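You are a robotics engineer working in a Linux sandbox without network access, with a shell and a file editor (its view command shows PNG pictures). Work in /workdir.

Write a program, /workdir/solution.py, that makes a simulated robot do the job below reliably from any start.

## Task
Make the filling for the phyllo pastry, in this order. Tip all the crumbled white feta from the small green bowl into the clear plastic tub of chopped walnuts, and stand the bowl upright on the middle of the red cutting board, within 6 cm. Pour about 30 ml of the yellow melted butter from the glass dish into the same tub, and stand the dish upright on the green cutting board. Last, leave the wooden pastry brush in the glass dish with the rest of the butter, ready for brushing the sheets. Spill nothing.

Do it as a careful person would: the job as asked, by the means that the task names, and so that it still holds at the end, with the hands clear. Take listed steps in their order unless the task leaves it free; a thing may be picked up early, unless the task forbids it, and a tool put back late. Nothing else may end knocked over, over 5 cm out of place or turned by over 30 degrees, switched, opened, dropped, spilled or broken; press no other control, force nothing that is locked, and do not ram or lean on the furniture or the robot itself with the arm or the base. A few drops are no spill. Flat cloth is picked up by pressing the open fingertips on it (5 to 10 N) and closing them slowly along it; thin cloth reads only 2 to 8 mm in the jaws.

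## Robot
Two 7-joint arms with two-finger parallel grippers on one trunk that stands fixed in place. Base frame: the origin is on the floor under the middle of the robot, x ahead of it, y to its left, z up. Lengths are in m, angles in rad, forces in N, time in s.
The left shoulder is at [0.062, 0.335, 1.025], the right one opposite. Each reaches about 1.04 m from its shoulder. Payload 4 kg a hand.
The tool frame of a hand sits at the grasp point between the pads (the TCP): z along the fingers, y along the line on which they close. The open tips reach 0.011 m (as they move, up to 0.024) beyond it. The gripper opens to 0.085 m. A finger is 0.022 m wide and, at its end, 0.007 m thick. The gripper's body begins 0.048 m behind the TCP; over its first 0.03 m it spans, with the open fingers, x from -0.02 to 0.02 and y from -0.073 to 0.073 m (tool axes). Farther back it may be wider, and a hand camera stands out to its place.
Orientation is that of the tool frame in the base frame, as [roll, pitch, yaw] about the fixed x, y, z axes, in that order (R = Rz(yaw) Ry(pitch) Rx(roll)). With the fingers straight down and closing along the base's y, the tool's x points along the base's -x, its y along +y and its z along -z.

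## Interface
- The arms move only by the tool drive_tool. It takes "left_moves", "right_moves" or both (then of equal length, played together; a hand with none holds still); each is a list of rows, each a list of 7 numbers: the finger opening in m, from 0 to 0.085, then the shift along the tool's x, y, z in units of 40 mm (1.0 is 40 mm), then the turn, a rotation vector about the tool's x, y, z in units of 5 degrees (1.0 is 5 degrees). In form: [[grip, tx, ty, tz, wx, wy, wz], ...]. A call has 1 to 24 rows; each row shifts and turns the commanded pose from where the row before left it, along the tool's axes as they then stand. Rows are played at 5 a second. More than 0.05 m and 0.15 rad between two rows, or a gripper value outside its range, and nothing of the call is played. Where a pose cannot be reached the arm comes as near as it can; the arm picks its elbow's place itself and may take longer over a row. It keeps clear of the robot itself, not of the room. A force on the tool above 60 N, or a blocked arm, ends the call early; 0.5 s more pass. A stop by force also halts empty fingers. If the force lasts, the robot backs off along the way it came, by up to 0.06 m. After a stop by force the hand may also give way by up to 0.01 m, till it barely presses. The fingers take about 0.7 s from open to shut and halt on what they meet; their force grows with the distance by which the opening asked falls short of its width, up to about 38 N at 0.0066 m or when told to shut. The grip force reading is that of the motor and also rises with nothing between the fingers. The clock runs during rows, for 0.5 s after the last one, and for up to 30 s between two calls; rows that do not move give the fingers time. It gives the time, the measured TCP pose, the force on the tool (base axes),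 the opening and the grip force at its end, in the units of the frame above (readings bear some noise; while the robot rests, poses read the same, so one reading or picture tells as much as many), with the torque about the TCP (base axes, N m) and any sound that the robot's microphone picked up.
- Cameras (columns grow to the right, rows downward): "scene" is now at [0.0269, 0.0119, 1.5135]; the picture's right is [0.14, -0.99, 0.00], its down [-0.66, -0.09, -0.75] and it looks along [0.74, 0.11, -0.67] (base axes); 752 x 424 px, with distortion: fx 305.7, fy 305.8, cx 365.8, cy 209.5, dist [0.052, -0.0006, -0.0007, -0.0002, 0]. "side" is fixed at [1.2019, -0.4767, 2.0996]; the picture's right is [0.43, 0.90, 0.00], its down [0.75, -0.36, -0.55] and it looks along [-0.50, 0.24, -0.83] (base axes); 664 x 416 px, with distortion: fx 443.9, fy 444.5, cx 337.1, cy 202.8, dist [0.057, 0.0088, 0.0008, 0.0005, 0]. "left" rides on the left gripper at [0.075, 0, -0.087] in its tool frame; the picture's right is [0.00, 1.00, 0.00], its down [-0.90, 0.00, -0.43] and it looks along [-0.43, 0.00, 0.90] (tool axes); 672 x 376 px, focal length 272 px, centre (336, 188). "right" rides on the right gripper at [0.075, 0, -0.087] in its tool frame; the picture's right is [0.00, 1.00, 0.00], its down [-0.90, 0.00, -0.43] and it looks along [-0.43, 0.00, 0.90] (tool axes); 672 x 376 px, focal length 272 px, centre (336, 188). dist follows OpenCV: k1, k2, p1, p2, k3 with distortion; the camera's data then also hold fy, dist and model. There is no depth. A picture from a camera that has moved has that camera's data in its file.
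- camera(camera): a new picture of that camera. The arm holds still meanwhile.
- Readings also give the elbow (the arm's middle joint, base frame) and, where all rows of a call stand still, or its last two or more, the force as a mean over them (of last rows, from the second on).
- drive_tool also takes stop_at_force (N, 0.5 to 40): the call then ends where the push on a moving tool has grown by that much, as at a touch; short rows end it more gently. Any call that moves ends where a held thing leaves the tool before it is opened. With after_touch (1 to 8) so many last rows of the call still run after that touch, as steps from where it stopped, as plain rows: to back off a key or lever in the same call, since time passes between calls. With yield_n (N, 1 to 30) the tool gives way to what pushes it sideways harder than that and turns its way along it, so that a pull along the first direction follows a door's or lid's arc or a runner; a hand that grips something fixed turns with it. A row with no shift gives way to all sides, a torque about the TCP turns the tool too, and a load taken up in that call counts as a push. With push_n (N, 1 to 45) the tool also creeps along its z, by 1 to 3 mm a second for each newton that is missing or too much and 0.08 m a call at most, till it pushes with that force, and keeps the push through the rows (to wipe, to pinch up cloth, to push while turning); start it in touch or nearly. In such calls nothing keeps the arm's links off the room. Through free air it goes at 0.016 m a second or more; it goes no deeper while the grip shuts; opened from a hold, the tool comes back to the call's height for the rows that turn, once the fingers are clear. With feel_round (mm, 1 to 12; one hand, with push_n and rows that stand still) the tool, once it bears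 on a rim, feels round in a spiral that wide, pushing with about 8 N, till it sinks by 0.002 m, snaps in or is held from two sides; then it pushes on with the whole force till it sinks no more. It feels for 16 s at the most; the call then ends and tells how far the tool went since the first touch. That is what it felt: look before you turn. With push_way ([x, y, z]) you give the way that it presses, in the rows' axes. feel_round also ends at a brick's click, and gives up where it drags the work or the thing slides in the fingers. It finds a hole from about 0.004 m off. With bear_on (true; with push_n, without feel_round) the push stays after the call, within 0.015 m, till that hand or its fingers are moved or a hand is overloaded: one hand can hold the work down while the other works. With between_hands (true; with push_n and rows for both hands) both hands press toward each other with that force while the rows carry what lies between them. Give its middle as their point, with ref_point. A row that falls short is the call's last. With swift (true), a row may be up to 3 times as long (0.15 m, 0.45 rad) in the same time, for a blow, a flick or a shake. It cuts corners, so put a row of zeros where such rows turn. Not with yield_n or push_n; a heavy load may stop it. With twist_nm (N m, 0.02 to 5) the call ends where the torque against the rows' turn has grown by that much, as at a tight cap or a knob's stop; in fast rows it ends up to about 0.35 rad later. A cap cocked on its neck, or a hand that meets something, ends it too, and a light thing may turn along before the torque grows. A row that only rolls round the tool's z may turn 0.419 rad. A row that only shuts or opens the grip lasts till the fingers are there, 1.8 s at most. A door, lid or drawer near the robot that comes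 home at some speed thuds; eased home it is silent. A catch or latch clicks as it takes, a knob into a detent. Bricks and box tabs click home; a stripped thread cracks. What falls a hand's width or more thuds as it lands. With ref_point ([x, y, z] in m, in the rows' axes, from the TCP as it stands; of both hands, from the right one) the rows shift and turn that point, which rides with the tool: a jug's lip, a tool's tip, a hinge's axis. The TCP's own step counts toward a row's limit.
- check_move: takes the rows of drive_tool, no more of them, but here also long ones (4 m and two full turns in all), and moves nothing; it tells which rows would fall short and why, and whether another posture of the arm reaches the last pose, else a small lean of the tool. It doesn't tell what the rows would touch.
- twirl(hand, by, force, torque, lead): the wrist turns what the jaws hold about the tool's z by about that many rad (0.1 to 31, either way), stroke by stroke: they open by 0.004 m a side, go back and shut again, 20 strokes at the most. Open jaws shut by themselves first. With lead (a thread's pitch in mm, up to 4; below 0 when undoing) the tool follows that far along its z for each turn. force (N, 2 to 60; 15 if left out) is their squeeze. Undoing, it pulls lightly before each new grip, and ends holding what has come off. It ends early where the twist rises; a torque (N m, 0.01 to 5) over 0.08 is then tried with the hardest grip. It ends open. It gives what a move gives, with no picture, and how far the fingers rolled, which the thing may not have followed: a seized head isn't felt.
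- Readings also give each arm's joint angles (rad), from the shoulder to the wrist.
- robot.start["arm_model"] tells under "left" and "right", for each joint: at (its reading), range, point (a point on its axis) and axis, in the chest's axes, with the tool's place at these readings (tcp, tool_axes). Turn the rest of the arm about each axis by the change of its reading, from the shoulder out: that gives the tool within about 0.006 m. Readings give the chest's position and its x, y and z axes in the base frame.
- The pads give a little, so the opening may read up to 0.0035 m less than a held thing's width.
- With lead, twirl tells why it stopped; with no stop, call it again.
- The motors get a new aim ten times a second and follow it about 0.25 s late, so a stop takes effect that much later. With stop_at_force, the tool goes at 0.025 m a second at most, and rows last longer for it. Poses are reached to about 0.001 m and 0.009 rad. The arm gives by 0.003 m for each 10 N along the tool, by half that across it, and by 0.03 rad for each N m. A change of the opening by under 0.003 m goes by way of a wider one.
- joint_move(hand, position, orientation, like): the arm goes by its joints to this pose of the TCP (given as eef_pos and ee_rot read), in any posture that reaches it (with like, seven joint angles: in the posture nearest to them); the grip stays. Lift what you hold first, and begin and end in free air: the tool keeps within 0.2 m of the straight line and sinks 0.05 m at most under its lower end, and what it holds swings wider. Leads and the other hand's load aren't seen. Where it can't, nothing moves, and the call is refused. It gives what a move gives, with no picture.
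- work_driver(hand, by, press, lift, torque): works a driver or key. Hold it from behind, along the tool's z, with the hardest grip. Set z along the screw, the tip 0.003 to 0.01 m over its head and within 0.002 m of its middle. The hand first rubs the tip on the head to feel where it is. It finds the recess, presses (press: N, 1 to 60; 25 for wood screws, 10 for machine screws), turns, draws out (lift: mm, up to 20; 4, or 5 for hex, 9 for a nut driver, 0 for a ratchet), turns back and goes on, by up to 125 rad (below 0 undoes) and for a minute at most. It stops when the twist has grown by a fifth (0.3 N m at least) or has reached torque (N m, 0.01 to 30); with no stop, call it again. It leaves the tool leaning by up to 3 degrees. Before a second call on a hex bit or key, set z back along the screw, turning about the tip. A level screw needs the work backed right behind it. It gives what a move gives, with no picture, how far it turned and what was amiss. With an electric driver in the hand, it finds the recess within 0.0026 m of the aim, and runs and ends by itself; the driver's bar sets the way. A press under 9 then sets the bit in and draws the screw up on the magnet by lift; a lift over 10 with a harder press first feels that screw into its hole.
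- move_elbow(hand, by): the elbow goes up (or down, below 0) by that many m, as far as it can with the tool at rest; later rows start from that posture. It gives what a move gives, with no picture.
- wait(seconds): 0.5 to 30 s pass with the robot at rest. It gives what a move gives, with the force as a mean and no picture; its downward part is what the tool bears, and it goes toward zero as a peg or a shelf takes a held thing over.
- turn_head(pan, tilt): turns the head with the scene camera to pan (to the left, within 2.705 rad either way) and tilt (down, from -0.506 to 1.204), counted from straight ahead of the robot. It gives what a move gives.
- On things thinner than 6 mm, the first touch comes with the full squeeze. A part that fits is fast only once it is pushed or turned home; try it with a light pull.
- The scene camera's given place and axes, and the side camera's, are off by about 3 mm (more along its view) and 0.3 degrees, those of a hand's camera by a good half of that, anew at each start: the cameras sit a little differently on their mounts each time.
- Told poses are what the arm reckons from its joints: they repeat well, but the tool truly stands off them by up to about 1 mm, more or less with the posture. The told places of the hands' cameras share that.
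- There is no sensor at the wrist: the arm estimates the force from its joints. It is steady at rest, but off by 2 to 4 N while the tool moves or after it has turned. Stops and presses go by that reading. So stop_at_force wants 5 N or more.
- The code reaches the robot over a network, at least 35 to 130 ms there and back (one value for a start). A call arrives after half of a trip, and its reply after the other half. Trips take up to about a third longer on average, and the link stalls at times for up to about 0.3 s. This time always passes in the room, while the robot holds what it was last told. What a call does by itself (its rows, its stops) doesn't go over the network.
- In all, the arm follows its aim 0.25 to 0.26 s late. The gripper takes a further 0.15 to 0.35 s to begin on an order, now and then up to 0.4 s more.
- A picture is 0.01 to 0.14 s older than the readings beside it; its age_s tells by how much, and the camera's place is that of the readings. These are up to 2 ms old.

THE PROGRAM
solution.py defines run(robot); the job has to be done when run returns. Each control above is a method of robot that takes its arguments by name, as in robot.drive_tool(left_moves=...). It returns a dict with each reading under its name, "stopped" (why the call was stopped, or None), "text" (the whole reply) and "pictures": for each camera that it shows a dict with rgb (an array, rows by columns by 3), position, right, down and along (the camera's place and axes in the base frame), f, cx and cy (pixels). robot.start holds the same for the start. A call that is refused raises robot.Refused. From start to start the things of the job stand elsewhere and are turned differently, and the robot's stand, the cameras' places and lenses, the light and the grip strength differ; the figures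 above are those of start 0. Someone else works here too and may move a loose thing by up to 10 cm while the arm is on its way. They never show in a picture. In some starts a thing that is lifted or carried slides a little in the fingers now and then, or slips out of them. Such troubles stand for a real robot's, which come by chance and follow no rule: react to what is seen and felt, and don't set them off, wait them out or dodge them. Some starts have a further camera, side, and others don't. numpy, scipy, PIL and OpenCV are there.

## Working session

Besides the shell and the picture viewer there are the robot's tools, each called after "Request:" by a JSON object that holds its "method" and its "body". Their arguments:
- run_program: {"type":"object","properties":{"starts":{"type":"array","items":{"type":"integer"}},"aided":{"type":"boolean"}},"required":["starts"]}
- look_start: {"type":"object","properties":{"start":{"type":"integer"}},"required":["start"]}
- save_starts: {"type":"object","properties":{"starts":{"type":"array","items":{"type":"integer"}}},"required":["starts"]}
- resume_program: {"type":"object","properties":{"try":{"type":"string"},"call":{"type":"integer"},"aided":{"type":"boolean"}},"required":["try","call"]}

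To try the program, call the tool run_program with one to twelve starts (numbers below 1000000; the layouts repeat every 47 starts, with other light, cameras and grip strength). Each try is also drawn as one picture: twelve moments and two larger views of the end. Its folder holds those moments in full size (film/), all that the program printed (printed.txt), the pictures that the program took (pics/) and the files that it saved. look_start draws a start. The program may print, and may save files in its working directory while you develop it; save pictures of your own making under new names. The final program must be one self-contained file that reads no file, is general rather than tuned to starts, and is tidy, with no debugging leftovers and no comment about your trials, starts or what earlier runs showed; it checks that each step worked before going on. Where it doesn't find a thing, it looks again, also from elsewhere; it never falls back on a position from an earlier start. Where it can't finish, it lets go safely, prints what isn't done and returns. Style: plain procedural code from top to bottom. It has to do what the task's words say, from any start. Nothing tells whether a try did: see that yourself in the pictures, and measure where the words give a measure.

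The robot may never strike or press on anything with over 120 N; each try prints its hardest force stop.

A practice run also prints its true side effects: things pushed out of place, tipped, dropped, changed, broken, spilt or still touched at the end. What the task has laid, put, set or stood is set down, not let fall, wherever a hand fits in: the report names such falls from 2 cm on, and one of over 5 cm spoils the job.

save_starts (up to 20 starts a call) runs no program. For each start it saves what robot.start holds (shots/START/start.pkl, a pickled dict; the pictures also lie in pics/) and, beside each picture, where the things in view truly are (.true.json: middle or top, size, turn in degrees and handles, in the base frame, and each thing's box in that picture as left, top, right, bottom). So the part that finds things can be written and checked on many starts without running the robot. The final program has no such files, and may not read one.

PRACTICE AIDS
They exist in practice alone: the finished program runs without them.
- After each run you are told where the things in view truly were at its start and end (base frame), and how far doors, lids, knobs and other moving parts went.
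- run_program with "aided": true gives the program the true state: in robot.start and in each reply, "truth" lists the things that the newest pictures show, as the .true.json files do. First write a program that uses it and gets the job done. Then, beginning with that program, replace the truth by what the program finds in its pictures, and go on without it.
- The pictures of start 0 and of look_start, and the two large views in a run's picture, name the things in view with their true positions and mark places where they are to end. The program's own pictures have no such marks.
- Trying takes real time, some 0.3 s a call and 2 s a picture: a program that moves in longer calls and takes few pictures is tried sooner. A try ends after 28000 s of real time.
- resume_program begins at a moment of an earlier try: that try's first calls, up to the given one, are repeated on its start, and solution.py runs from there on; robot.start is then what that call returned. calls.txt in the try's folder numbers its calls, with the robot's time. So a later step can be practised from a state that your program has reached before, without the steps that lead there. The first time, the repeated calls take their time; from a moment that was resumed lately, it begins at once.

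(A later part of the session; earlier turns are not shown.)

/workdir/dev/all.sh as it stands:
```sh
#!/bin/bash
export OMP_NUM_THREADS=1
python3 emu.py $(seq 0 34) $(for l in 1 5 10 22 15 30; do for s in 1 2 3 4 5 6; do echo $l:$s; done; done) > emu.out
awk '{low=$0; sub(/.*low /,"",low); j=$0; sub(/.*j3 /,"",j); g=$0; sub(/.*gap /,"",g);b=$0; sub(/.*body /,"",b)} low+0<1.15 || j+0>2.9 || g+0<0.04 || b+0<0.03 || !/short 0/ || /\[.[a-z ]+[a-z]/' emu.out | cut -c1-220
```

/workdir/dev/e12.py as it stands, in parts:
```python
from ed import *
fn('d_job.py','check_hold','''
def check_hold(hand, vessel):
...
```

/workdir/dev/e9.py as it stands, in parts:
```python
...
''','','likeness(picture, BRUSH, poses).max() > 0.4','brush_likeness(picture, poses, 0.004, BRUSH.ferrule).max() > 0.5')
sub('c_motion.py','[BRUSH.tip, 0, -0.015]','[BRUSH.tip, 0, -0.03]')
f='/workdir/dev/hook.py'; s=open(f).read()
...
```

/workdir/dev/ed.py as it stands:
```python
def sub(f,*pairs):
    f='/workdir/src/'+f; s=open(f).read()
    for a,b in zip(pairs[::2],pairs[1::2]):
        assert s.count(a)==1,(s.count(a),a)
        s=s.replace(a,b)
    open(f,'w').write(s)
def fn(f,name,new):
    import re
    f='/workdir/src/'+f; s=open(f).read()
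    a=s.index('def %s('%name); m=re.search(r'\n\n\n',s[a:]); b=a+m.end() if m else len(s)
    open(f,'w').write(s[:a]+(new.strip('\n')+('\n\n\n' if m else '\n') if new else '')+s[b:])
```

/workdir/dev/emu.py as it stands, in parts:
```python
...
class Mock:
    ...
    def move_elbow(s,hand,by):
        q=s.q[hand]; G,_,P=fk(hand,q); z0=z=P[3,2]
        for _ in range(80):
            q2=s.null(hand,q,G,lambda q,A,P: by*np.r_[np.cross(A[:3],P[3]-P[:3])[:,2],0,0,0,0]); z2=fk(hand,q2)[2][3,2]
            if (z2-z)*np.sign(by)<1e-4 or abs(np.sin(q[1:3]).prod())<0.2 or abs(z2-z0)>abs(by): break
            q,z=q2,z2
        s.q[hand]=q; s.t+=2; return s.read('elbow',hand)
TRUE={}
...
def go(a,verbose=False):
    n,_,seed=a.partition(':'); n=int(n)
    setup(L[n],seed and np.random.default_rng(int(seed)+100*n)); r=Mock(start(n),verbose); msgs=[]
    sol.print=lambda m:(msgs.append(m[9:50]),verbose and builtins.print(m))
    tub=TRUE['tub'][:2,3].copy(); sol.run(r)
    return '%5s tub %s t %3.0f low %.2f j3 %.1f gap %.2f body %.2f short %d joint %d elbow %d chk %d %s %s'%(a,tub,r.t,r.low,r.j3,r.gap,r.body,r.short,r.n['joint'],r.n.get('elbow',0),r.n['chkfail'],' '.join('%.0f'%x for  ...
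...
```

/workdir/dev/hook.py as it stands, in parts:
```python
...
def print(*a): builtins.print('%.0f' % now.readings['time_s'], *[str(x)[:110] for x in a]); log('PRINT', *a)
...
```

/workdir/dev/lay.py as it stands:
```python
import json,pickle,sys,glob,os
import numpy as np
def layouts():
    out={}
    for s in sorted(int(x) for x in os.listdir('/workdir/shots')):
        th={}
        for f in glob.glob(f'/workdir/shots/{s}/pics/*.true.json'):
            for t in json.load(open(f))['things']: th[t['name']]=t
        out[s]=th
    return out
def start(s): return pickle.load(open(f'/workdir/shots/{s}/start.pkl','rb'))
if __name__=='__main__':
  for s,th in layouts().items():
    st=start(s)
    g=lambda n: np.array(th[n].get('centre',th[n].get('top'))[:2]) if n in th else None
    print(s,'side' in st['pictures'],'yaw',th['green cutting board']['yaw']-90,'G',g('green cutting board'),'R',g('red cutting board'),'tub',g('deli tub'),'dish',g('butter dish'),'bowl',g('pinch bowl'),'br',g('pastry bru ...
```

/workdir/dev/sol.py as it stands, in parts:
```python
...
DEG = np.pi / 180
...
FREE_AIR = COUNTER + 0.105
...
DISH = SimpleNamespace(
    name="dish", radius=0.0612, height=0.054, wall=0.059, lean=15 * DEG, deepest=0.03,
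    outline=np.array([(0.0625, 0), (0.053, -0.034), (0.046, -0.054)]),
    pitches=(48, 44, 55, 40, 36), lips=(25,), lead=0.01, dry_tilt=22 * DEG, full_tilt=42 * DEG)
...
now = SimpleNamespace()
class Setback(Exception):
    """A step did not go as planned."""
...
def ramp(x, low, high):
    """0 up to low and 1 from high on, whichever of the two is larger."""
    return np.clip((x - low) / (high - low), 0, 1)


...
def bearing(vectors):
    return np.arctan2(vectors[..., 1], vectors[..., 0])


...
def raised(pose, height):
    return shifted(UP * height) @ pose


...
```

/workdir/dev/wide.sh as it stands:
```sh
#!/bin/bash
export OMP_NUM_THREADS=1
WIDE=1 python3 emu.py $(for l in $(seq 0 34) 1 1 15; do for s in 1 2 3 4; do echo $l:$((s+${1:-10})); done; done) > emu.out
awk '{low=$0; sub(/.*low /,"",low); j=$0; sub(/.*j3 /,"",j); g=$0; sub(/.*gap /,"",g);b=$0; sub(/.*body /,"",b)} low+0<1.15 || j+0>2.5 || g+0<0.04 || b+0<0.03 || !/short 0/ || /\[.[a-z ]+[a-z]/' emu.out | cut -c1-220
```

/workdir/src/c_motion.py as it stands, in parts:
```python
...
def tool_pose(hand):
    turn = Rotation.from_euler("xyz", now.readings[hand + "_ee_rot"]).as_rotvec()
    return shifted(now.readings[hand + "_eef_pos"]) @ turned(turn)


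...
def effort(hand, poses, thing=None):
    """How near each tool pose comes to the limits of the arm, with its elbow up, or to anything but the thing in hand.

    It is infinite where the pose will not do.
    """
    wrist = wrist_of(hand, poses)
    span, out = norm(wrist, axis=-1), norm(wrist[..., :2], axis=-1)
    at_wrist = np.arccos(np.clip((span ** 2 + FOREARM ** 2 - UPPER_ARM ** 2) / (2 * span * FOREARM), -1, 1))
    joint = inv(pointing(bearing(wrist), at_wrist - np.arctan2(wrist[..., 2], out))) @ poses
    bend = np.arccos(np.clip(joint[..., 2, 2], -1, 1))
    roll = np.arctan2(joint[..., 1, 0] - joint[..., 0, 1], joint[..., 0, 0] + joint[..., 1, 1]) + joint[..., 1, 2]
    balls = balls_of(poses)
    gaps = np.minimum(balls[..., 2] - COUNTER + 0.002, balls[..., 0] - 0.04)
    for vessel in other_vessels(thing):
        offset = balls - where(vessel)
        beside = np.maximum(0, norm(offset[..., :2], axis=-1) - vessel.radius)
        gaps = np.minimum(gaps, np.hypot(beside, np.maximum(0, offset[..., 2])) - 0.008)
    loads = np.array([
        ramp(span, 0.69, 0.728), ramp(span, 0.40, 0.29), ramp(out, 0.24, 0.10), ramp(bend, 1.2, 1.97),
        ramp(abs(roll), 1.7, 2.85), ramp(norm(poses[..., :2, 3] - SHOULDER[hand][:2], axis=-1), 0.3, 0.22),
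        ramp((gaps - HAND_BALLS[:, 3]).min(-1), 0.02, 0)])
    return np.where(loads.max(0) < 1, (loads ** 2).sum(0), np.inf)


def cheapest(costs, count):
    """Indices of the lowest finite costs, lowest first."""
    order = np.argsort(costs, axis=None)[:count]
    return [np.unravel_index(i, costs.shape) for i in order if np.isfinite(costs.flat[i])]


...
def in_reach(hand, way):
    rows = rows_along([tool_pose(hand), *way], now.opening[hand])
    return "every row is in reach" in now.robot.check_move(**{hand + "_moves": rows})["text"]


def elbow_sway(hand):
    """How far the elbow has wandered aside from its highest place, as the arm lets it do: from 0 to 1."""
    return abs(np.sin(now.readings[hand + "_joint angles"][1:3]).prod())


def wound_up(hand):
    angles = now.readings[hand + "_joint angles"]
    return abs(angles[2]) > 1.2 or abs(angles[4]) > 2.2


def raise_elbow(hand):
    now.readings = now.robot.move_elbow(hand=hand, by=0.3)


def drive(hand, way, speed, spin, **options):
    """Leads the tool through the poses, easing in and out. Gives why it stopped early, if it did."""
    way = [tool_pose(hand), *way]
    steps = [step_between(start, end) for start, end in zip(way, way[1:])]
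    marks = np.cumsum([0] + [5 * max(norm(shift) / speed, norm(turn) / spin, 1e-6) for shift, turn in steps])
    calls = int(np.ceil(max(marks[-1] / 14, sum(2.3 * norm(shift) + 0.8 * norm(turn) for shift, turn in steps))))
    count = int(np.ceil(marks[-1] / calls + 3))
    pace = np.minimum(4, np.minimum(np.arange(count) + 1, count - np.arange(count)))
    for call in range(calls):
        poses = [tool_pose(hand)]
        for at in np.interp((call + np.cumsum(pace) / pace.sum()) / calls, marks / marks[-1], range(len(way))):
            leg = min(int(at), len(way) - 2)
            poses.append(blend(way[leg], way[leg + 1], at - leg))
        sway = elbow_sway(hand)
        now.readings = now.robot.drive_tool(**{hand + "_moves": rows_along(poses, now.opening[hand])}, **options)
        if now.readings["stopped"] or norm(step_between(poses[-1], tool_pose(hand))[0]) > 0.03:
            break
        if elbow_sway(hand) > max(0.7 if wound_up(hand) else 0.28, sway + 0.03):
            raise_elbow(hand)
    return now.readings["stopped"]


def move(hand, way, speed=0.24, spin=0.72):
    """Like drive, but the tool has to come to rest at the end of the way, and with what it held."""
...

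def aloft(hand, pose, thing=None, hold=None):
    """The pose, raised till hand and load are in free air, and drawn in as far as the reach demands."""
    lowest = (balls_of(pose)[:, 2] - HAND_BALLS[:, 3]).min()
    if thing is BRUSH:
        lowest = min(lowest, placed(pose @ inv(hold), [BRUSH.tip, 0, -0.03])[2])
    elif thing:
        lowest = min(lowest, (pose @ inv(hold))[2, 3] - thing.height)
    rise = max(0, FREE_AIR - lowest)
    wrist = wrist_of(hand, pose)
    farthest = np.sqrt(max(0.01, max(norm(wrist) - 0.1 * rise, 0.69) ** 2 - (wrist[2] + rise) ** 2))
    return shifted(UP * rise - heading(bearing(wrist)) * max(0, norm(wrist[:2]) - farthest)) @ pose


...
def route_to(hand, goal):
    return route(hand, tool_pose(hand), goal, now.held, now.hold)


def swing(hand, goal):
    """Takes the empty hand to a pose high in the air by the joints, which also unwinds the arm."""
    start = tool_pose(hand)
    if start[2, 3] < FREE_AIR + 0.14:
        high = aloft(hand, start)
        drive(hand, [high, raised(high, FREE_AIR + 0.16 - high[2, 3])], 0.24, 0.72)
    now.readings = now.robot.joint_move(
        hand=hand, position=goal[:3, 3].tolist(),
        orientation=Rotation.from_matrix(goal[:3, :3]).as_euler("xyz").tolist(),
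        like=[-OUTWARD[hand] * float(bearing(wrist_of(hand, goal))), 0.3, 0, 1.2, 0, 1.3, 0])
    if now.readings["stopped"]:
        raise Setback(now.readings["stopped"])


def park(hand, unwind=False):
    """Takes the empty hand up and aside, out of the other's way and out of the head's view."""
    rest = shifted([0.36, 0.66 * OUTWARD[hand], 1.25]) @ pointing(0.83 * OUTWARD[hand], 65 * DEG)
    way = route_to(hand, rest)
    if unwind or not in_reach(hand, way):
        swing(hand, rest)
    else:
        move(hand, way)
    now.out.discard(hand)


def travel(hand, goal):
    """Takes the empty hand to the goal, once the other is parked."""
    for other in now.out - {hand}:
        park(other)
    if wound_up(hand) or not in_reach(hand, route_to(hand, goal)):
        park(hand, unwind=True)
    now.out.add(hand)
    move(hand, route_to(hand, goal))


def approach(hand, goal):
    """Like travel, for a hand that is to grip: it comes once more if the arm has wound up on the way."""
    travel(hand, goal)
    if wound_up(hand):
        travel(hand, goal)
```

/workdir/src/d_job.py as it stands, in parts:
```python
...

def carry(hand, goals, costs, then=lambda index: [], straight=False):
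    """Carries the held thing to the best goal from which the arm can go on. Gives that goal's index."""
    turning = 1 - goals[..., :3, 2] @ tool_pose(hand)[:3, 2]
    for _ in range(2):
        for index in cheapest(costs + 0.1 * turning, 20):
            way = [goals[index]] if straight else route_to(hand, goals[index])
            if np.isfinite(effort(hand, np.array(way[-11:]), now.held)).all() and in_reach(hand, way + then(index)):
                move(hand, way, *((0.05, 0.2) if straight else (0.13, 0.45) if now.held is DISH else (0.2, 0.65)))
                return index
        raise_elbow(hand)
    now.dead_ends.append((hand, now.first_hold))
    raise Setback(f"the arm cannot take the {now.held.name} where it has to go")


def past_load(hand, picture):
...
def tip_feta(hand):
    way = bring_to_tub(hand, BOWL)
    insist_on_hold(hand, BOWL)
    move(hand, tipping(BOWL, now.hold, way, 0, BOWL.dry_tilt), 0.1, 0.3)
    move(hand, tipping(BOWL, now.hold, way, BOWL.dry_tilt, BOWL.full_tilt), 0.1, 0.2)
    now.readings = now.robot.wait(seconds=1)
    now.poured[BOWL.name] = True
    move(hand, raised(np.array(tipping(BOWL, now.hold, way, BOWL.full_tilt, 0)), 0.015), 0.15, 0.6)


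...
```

```bash
cd /workdir/dev; export OMP_NUM_THREADS=1; v(){ python3 emu.py -v $1 | sed 's/  */ /g; s/\[ /[/g; s/body.....//' > v.txt; grep -B$3 -m1 "$2" v.txt; echo; }; v 23 "el 1.0" 6; v 1:6 "short 1" 7; v 5:2 "short 1" 9; v 5:5 "short 1" 9; v 22:6 "short 1" 7
```

```text
 238 drive l [0.78 0.35 1.09] [-0.8 0.8 -1.1 1.7 -0.9 -0.2 1.5] el 1.33 brush  short 0
 240 elbow l [0.78 0.35 1.09] [-0.5 0.5 -0.4 1.7 1.1 -0.3 -0.8] el 1.39 brush  short 0
 243 drive l [0.78 0.35 1.07] [-0.4 0.5 -0.3 1.6 1.9 -0.2 -1.6] el 1.39 brush  short 0
 243 drive l [0.78 0.35 1.07] [-0.4 0.5 -0.3 1.6 1.9 -0.2 -1.6] el 1.39 brush  short 0
 246 drive l [0.74 0.36 1.13] [-0.4 0.4 -0.2 1.6 2.1 -0.4 -1.9] el 1.42  short 0
 248 drive l [0.72 0.31 1.15] [1. 0.5 1.2 1.7 2.6 -0.3 -3.1] el 1.39  short 0
 250 drive l [0.57 0.28 1.17] [0.9 1.6 2.9 1.7 1.7 -1.9 -3.1] el 1.01  short 0

 123 drive l [0.51 0.51 1.18] [-0.5 -0. -0.3 1.7 0.3 0.9 -0.5] el 1.45  short 0
 125 drive l [0.56 0.3 1.11] [-0.2 0.1 -0.6 2. 1. 0.7 -1.4] el 1.45  short 0
 127 drive l [0.56 0.35 1.11] [-1.2 0.1 -0.9 2. -0.9 0.6 1.3] el 1.44  short 0
 129 drive l [0.47 0.39 1.13] [-1.4 -0.3 -0.8 1.9 -0.7 1. 0.9] el 1.43  short 0
 131 drive l [0.35 0.41 1.15] [-1.5 -0.5 -0.5 1.9 -0.5 1.4 0.7] el 1.39  short 0
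 133 drive l [0.52 0.51 1.13] [-2.5 -0.2 -1.8 1.6 -0.4 1. 0.4] el 1.43  short 0
 135 drive l [0.67 0.64 1.12] [-3.1 -0.7 -1.8 1.2 -1.1 1.2 0.6] el 1.33  short 0
 137 drive l [0.69 0.61 1.22] [-3.1 -0.7 -1.7 0.9 -1.1 1.4 0.5] el 1.34  short 1

 86 elbow l [0.43 0.46 1.1 ] [-1.2 0.5 -0.4 1.5 2.4 -1.7 -1.2] el 1.39 bowl  short 0
 89 drive l [0.43 0.45 1.12] [-1.1 0.3 -0.4 1.6 2.6 -1.5 -1.2] el 1.43 bowl  short 0
 92 drive l [0.43 0.43 1.12] [-0.9 0. -0.5 1.7 2.9 -1.3 -1.5] el 1.45 bowl  short 0
 95 drive l [0.43 0.4 1.11] [-1.6 -0.3 -1.2 1.8 3.1 -1.1 -1.6] el 1.42 bowl  short 0
 99 drive l [0.43 0.37 1.11] [-1.6 -0.8 -1.3 1.9 3.1 -1. -1.6] el 1.32 bowl  short 0
 102 drive l [0.43 0.34 1.09] [-1.6 -1.3 -1.3 1.9 3.1 -0.9 -1.6] el 1.15 bowl  short 0
 104 elbow l [0.43 0.34 1.09] [-1.6 -1.3 -1.3 1.9 3.1 -0.9 -1.6] el 1.15 bowl  short 0
 108 drive l [0.43 0.39 1.13] [-1.6 -0.6 -1.2 1.8 2.9 -1.1 -1.4] el 1.37 bowl  short 0
 111 drive l [0.43 0.44 1.13] [-2.6 -0.2 -1.8 1.6 2.6 -1.5 -1.1] el 1.44 bowl  short 0
 113 drive l [0.43 0.39 1.12] [-3.1 -0.5 -1.7 1.7 2.1 -2. -0.8] el 1.39 bowl  short 1

 78 drive l [0.48 0.51 1.1 ] [-1.4 0.4 -0.5 1.7 -0.9 1.3 1.8] el 1.41 bowl  short 0
 81 drive l [0.48 0.5 1.12] [-1.3 0.2 -0.5 1.7 -0.7 1.1 1.8] el 1.44 bowl  short 0
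 84 drive l [0.48 0.47 1.13] [-1.1 -0. -0.6 1.8 -0.3 0.9 1.5] el 1.45 bowl  short 0
 87 drive l [0.49 0.44 1.12] [-1.2 -0.1 -1.1 1.9 0.4 0.8 0.8] el 1.44 bowl  short 0
 91 drive l [0.49 0.4 1.12] [-1.7 -0.4 -1.7 2. 0.7 0.8 0.5] el 1.40 bowl  short 0
 94 drive l [0.5 0.37 1.1 ] [-1.7 -0.9 -1.8 2. 0.8 0.8 0.4] el 1.29 bowl  short 0
 96 elbow l [0.5 0.37 1.1 ] [-2.2 -0.5 -2.7 2. 1.3 1.3 0. ] el 1.40 bowl  short 0
 100 drive l [0.49 0.42 1.14] [-2.5 0. -2.7 1.9 0.9 1. 0.4] el 1.45 bowl  short 0
 103 drive l [0.48 0.48 1.14] [-2.6 -0. -2. 1.7 -0.5 1. 1.6] el 1.45 bowl  short 0
 105 drive l [0.48 0.46 1.13] [-3.1 -0.6 -1.5 1.8 -1.4 2. 2.1] el 1.36 bowl  short 1

 129 drive l [0.5 -0.08 1.05] [0.9 0.6 -0.4 1.4 1.1 1.4 -1.7] el 1.37  short 0
 131 drive l [0.45 0. 1.11] [0.5 0.1 -0.5 1.9 1. 0.7 -1.4] el 1.44  short 0
 133 drive l [0.48 0.05 1.11] [-0.7 0.1 -1.1 1.9 -0.8 0.5 1.2] el 1.44  short 0
 136 drive l [0.47 0.23 1.13] [-1. -0.2 -0.8 1.9 -0.7 0.9 0.9] el 1.43  short 0
 138 drive l [0.37 0.38 1.15] [-1.2 -0.4 -0.6 1.8 -0.5 1.3 0.6] el 1.40  short 0
 140 drive l [0.62 0.32 1.13] [-2.4 -0.4 -2. 1.4 -0.6 1.1 0.5] el 1.41  short 0
 143 drive l [0.83 0.19 1.12] [-2.8 -0.9 -2.2 0.6 -0.9 1.3 0.3] el 1.29  short 0
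 144 drive l [0.83 0.19 1.2 ] [-3. -0.9 -2.4 0. -0.8 1.6 0. ] el 1.27  short 1
```

```bash
cd /workdir/dev; export OMP_NUM_THREADS=1; python3 - <<'E'
from ed import *
fn('c_motion.py','elbow_sway','')
fn('c_motion.py','wound_up','''
def wound_up(hand):
    """Whether the upper arm or the forearm has twisted far toward the end of its range."""
    angles = now.readings[hand + "_joint angles"]
    return abs(angles[2]) > 1.2 or abs(angles[4]) > 2.0 or angles[5] < 0
''')
fn('c_motion.py','raise_elbow','''
def keep_elbow_up(hand):
    """The arm lets its elbow sway aside as it works. Raising it would wind a wound-up arm further."""
    sway = abs(np.sin(now.readings[hand + "_joint angles"][1:3]).prod())
    if sway > (0.8 if wound_up(hand) else 0.3):
        now.readings = now.robot.move_elbow(hand=hand, by=0.3)
''')
sub('c_motion.py','        sway = elbow_sway(hand)\n','','''        if elbow_sway(hand) > max(0.7 if wound_up(hand) else 0.28, sway + 0.03):
            raise_elbow(hand)
''','''        if call < calls - 1:
            keep_elbow_up(hand)
''','''    if wound_up(hand):
        travel(hand, goal)
''','''    if wound_up(hand):
        travel(hand, goal)
    keep_elbow_up(hand)
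''','''        park(other)
''','''        park(other)
    keep_elbow_up(hand)
''','ramp(bend, 1.2, 1.97),','ramp(bend, 1.2, 1.97), ramp(bend, 0.6, -0.1),',
'def aloft(hand, pose, thing=None, hold=None):','def aloft(hand, pose, thing=None, hold=None, free_air=FREE_AIR):','max(0, FREE_AIR - lowest)','max(0, free_air - lowest)',
'''        high = aloft(hand, start)
        drive(hand, [high, raised(high, FREE_AIR + 0.16 - high[2, 3])], 0.24, 0.72)''','''        drive(hand, [aloft(hand, start), aloft(hand, start, free_air=FREE_AIR + 0.14)], 0.24, 0.72)''')
fn('d_job.py','carry','''
def carry(hand, goals, costs, then=lambda index: [], straight=False):
    """Carries the held thing to the best goal from which the arm can go on. Gives that goal's index."""
    keep_elbow_up(hand)
    turning = 1 - goals[..., :3, 2] @ tool_pose(hand)[:3, 2]
    for index in cheapest(costs + 0.1 * turning, 30):
        way = [goals[index]] if straight else route_to(hand, goals[index])
        if np.isfinite(effort(hand, np.array(way[-11:]), now.held)).all() and in_reach(hand, way + then(index)):
            move(hand, way, *((0.05, 0.2) if straight else (0.13, 0.45) if now.held is DISH else (0.2, 0.65)))
            keep_elbow_up(hand)
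            return index
    now.dead_ends.append((hand, now.first_hold))
    raise Setback(f"the arm cannot take the {now.held.name} where it has to go")
''')
sub('d_job.py','''BOWL.dry_tilt), 0.1, 0.3)
''','''BOWL.dry_tilt), 0.1, 0.3)
    keep_elbow_up(hand)
''')
E
./build.sh; ./all.sh;  awk '{for(i=1;i<NF;i++){if($i=="t")t+=$(i+1); if($i=="elbow")e+=$(i+1)}} END{print t/NR,e/NR}' emu.out; ./wide.sh
```

```text
  1:1 tub [0.37 0.45] t 243 low 1.26 j3 3.1 gap 0.14 body 0.15 short 1 joint 4 elbow 3 chk 0 0 0 0 0 0 0 
  5:2 tub [0.4  0.37] t 265 low 1.13 j3 1.7 gap 0.08 body 0.14 short 0 joint 4 elbow 8 chk 22 0 0 0 0 0 0 
  5:4 tub [0.38 0.34] t 258 low 1.11 j3 1.7 gap 0.07 body 0.13 short 0 joint 4 elbow 6 chk 20 0 0 0 0 0 0 
 10:3 tub [0.32 0.36] t 254 low 0.80 j3 2.8 gap 0.07 body 0.14 short 0 joint 3 elbow 7 chk 0 0 0 0 0 0 0 
237.282 6.85915
21:14 tub [0.5  0.05] t 230 low 1.25 j3 1.9 gap 0.13 body 0.26 short 1 joint 3 elbow 4 chk 0 0 0 0 0 0 0 
23:12 tub [0.45 0.23] t 265 low 1.21 j3 1.6 gap 0.13 body 0.26 short 1 joint 2 elbow 11 chk 0 0 0 0 0 0 0 
29:12 tub [0.54 0.16] t 271 low 1.14 j3 0.9 gap 0.05 body 0.29 short 0 joint 2 elbow 13 chk 0 0 0 0 0 0 0 
29:14 tub [0.54 0.17] t 270 low 1.13 j3 1.2 gap 0.05 body 0.28 short 0 joint 2 elbow 13 chk 0 0 0 0 0 0 0 
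34:11 tub [0.49 0.25] t 244 low 1.13 j3 0.9 gap 0.05 body 0.20 short 0 joint 2 elbow 12 chk 0 0 0 0 0 0 0 
34:12 tub [0.49 0.25] t 261 low 1.13 j3 1.3 gap 0.06 body 0.18 short 0 joint 2 elbow 15 chk 0 0 0 0 0 0 0 
```

```bash
cd /workdir/dev; export OMP_NUM_THREADS=1; v(){ python3 emu.py -v $1 | sed 's/  */ /g; s/\[ /[/g; s/body.....//' > v.txt; grep -B$3 -A1 -m1 "$2" v.txt; echo; }; v 10:3 "el 0.[89]" 6; v 1:1 "short 1" 4; export WIDE=1; v 21:14 "short 1" 4; v 23:12 "short 1" 4
```

```text
 78 drive l [0.5 0.33 1.11] [-1.4 -0.5 -1.3 2. 0.1 0.6 -0.5] el 1.40 bowl  short 0
 80 drive l [0.35 0.26 1.1 ] [-1. -0.8 -1.1 2. -0. 1.1 -0.8] el 1.30 bowl  short 0
 82 elbow l [0.35 0.26 1.1 ] [-1. -0.2 -1.8 2. 0.7 1.4 -1.7] el 1.44 bowl  short 0
 85 drive l [0.35 0.27 1.12] [-0.9 0.5 -2.3 1.9 0.9 1.7 -2.2] el 1.40 bowl  short 0
 88 drive l [0.35 0.29 1.13] [-1.1 0.9 -2.6 2. 0.9 1.7 -2.3] el 1.29 bowl  short 0
 91 drive l [0.35 0.33 1.13] [-1.3 1.3 -2.7 2. 0.9 1.6 -2.3] el 1.14 bowl  short 0
 95 drive l [0.35 0.36 1.12] [-1.3 1.7 -2.8 2.1 0.9 1.5 -2.2] el 0.97 bowl  short 0
 99 drive l [0.35 0.4 1.1 ] [-1.4 2.1 -2.8 2.1 0.8 1.4 -2.2] el 0.80 bowl  short 0

 128 drive l [0.47 0.41 1.13] [-1.4 -0.2 -0.8 1.9 -0.7 0.9 0.9] el 1.43  short 0
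 129 drive l [0.34 0.44 1.15] [-1.5 -0.5 -0.6 1.9 -0.5 1.3 0.6] el 1.40  short 0
 132 drive l [0.51 0.53 1.13] [-2.5 -0.2 -1.8 1.6 -0.4 1. 0.4] el 1.43  short 0
 134 drive l [0.67 0.64 1.12] [-3.1 -0.7 -1.8 1.2 -1.1 1.2 0.6] el 1.33  short 0
 135 drive l [0.69 0.61 1.21] [-3.1 -0.7 -1.7 0.9 -1.1 1.4 0.5] el 1.34  short 1
 142 joint l [0.36 0.66 1.25] [-0.8 0. -0. 1.3 -0. 1.4 0. ] el 1.45  short 1

 221 drive l [0.82 0.28 1.14] [0.1 0.5 0.2 1.5 -1.9 0.4 1.8] el 1.39  short 0
 223 drive l [0.76 0.27 1.15] [0.7 0.4 0.6 1.6 -2.2 -0.2 1.8] el 1.40  short 0
 225 drive l [0.6 0.28 1.17] [1.2 0.4 0.8 1.6 -2.3 -1. 1.5] el 1.42  short 0
 227 drive l [0.56 0.52 1.2 ] [0.6 0.2 0.8 1.5 -2.7 -1. 2.4] el 1.44  short 0
 229 drive l [0.36 0.65 1.25] [0.6 -0.1 1.4 1.3 -3.1 -1.4 3.1] el 1.45  short 1
21:14 tub [0.5 0.05] t 230 low 1.25 j3 1.9 gap 0.13  short 1 joint 3 elbow 4 chk 0 0 0 0 0 0 0 

 255 drive l [0.8 0.28 1.14] [-0.2 0.5 -0.2 1.6 -2. 0.3 2.1] el 1.40  short 0
 257 drive l [0.74 0.27 1.15] [1. 0.5 1. 1.7 -2.8 -0.2 2.3] el 1.40  short 0
 259 drive l [0.57 0.28 1.17] [1.6 0.6 1.6 1.7 -2.8 -0.8 2. ] el 1.36  short 0
 262 drive l [0.55 0.52 1.2 ] [1. 0.2 1.3 1.6 -2.8 -0.9 2.5] el 1.43  short 0
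 264 drive l [0.36 0.65 1.25] [0.6 -0.1 1.4 1.3 -3.1 -1.4 3.1] el 1.45  short 1
23:12 tub [0.45 0.23] t 265 low 1.21 j3 1.6 gap 0.13  short 1 joint 2 elbow 11 chk 0 0 0 0 0 0 0 
```

```bash
cd /workdir/dev; export OMP_NUM_THREADS=1; python3 - <<'E'
from ed import *
fn('c_motion.py','keep_elbow_up','''
def keep_elbow_up(hand):
    """The arm lets its elbow sway aside and sink as it works. Raising it winds a wound-up arm further."""
    angles = now.readings[hand + "_joint angles"]
    swayed = abs(np.sin(angles[1]) * np.sin(angles[2])) > 0.3
    sunk = now.readings[hand + "_elbow"][2] < 1.3 and angles[3] > 1.5
    if sunk or swayed and not wound_up(hand):
        now.readings = now.robot.move_elbow(hand=hand, by=0.3)
''')
sub('c_motion.py','if unwind or not in_reach(hand, way):','if unwind or wound_up(hand) or not in_reach(hand, way):')
E
./build.sh; ./all.sh; ./wide.sh 20; sed -n '/^def effort/,/^def cheapest/p;/^def drive/,/^def move/p' ../src/c_motion.py
```

```text
  1:1 tub [0.37 0.45] t 243 low 1.26 j3 3.1 gap 0.14 body 0.15 short 1 joint 4 elbow 3 chk 0 0 0 0 0 0 0 
  5:2 tub [0.4  0.37] t 265 low 1.13 j3 1.7 gap 0.08 body 0.14 short 0 joint 4 elbow 8 chk 22 0 0 0 0 0 0 
 1:23 tub [0.34 0.42] t 211 low 1.29 j3 2.1 gap 0.11 body 0.10 short 1 joint 5 elbow 3 chk 0 0 0 0 0 0 0 
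 8:24 tub [0.55 0.09] t  26 low 1.39 j3 0.3 gap 0.40 body 0.33 short 0 joint 2 elbow 0 chk 0 0 0 0 0 0 0 ['no hand can take the brush from where it ', 'no hand can take the brush from where it ', 'no hand can take the br
15:21 tub [ 0.46 -0.32] t 255 low 1.23 j3 2.8 gap 0.13 body 0.12 short 1 joint 3 elbow 9 chk 0 0 0 0 0 0 0 
34:24 tub [0.55 0.31] t 252 low 1.19 j3 1.5 gap 0.17 body 0.30 short 0 joint 3 elbow 8 chk 0 0 0 0 0 0 0 ['no hand can take the dish from where it s', 'no hand can take the dish from where it s', 'no hand can take the di
 1:23 tub [0.34 0.42] t 211 low 1.29 j3 2.1 gap 0.11 body 0.10 short 1 joint 5 elbow 3 chk 0 0 0 0 0 0 0 
 1:23 tub [0.34 0.42] t 211 low 1.29 j3 2.1 gap 0.11 body 0.10 short 1 joint 5 elbow 3 chk 0 0 0 0 0 0 0 
15:21 tub [ 0.46 -0.32] t 255 low 1.23 j3 2.8 gap 0.13 body 0.12 short 1 joint 3 elbow 9 chk 0 0 0 0 0 0 0 
def effort(hand, poses, thing=None):
    """How near each tool pose comes to the limits of the arm, with its elbow up, or to anything but the thing in hand.

    It is infinite where the pose will not do.
    """
    wrist = wrist_of(hand, poses)
    span, out = norm(wrist, axis=-1), norm(wrist[..., :2], axis=-1)
    at_wrist = np.arccos(np.clip((span ** 2 + FOREARM ** 2 - UPPER_ARM ** 2) / (2 * span * FOREARM), -1, 1))
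    joint = inv(pointing(bearing(wrist), at_wrist - np.arctan2(wrist[..., 2], out))) @ poses
    bend = np.arccos(np.clip(joint[..., 2, 2], -1, 1))
    roll = np.arctan2(joint[..., 1, 0] - joint[..., 0, 1], joint[..., 0, 0] + joint[..., 1, 1]) + joint[..., 1, 2]
    balls = balls_of(poses)
    gaps = np.minimum(balls[..., 2] - COUNTER + 0.002, balls[..., 0] - 0.04)
    for vessel in other_vessels(thing):
        offset = balls - where(vessel)
        beside = np.maximum(0, norm(offset[..., :2], axis=-1) - vessel.radius)
        gaps = np.minimum(gaps, np.hypot(beside, np.maximum(0, offset[..., 2])) - 0.008)
    loads = np.array([
        ramp(span, 0.69, 0.728), ramp(span, 0.40, 0.29), ramp(out, 0.24, 0.10), ramp(bend, 1.2, 1.97), ramp(bend, 0.6, -0.1),
        ramp(abs(roll), 1.7, 2.85), ramp(norm(poses[..., :2, 3] - SHOULDER[hand][:2], axis=-1), 0.3, 0.22),
        ramp((gaps - HAND_BALLS[:, 3]).min(-1), 0.02, 0)])
    return np.where(loads.max(0) < 1, (loads ** 2).sum(0), np.inf)


def cheapest(costs, count):
def drive(hand, way, speed, spin, **options):
    """Leads the tool through the poses, easing in and out. Gives why it stopped early, if it did."""
    way = [tool_pose(hand), *way]
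    steps = [step_between(start, end) for start, end in zip(way, way[1:])]
    marks = np.cumsum([0] + [5 * max(norm(shift) / speed, norm(turn) / spin, 1e-6) for shift, turn in steps])
    calls = int(np.ceil(max(marks[-1] / 14, sum(2.3 * norm(shift) + 0.8 * norm(turn) for shift, turn in steps))))
    count = int(np.ceil(marks[-1] / calls + 3))
    pace = np.minimum(4, np.minimum(np.arange(count) + 1, count - np.arange(count)))
    for call in range(calls):
        poses = [tool_pose(hand)]
        for at in np.interp((call + np.cumsum(pace) / pace.sum()) / calls, marks / marks[-1], range(len(way))):
            leg = min(int(at), len(way) - 2)
            poses.append(blend(way[leg], way[leg + 1], at - leg))
        now.readings = now.robot.drive_tool(**{hand + "_moves": rows_along(poses, now.opening[hand])}, **options)
        if now.readings["stopped"] or norm(step_between(poses[-1], tool_pose(hand))[0]) > 0.03:
            break
        if call < calls - 1:
            keep_elbow_up(hand)
    return now.readings["stopped"]


def move(hand, way, speed=0.24, spin=0.72):
```

```bash
cd /workdir/dev; export OMP_NUM_THREADS=1; WIDE=1 python3 - <<'E'
from emu import *
for a in ('8:24','34:24'):
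    n,s=map(int,a.split(':'))
    go(a)
    for k,v in TRUE.items(): builtins.print(k,v[:3,3],round(bearing(v[:3,0])/DEG))
E
v(){ python3 emu.py -v $1 | sed 's/  */ /g; s/\[ /[/g; s/body.....//' > v.txt; grep -B$3 -A1 -m1 "$2" v.txt; echo; };export WIDE=1; v 15:21 "short 1" 4; v 1:23 "short 1" 4
```

```text
red board [ 0.68 -0.22  0.95] 82
green board [0.8  0.43 0.96] 90
tub [0.55 0.09 1.02] 0
bowl [ 0.94 -0.41  1.  ] 0
dish [0.95 0.06 0.99] 0
brush [ 0.8  -0.28  0.96] -86
red board [ 0.63 -0.17  0.95] 82
green board [0.75 0.48 0.96] 90
tub [0.55 0.31 1.02] 0
bowl [ 0.63 -0.17  1.01] 0
dish [1.05 0.01 0.99] 0
brush [ 0.51 -0.21  0.96] 82
 93 drive r [0.48 -0.33 1.12] [2. -0.2 2.8 2. -1.1 1.4 -0. ] el 1.44 bowl  short 0
 97 drive r [0.48 -0.36 1.1 ] [1.9 -0.6 2.8 2.1 -1.2 1.5 0.2] el 1.37 bowl  short 0
 101 drive r [0.48 -0.31 1.14] [2.1 -0. 2.7 1.9 -1. 1.3 -0.2] el 1.45 bowl  short 0
 103 drive r [0.49 -0.25 1.14] [2.2 0.1 2.1 1.7 -0. 1.1 -1.1] el 1.44 bowl  short 0
 106 drive r [0.49 -0.23 1.12] [3.1 -0.7 1.7 1.6 1.3 2. -2.1] el 1.36 bowl  short 1
 109 drive r [0.45 -0.44 1.11] [2.5 -0.6 1.7 1.8 1.2 2. -2.1] el 1.38 bowl  short 1

 102 drive l [0.44 0.39 1.13] [-1.4 -0.3 -0.7 2. -0.8 1. 1. ] el 1.42  short 0
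 104 drive l [0.31 0.41 1.15] [-1.5 -0.6 -0.4 1.9 -0.5 1.4 0.8] el 1.38  short 0
 106 drive l [0.49 0.52 1.13] [-2.3 -0.2 -1.6 1.7 -0.4 1. 0.4] el 1.44  short 0
 108 drive l [0.65 0.66 1.12] [-3.1 -0.9 -1.5 1.2 -1.3 1.4 0.7] el 1.29  short 0
 110 drive l [0.67 0.63 1.22] [-3.1 -0.7 -1.6 0.9 -1.1 1.4 0.6] el 1.33  short 1
 116 joint l [0.36 0.66 1.25] [-0.8 0. -0. 1.3 -0. 1.4 0. ] el 1.45  short 1
```

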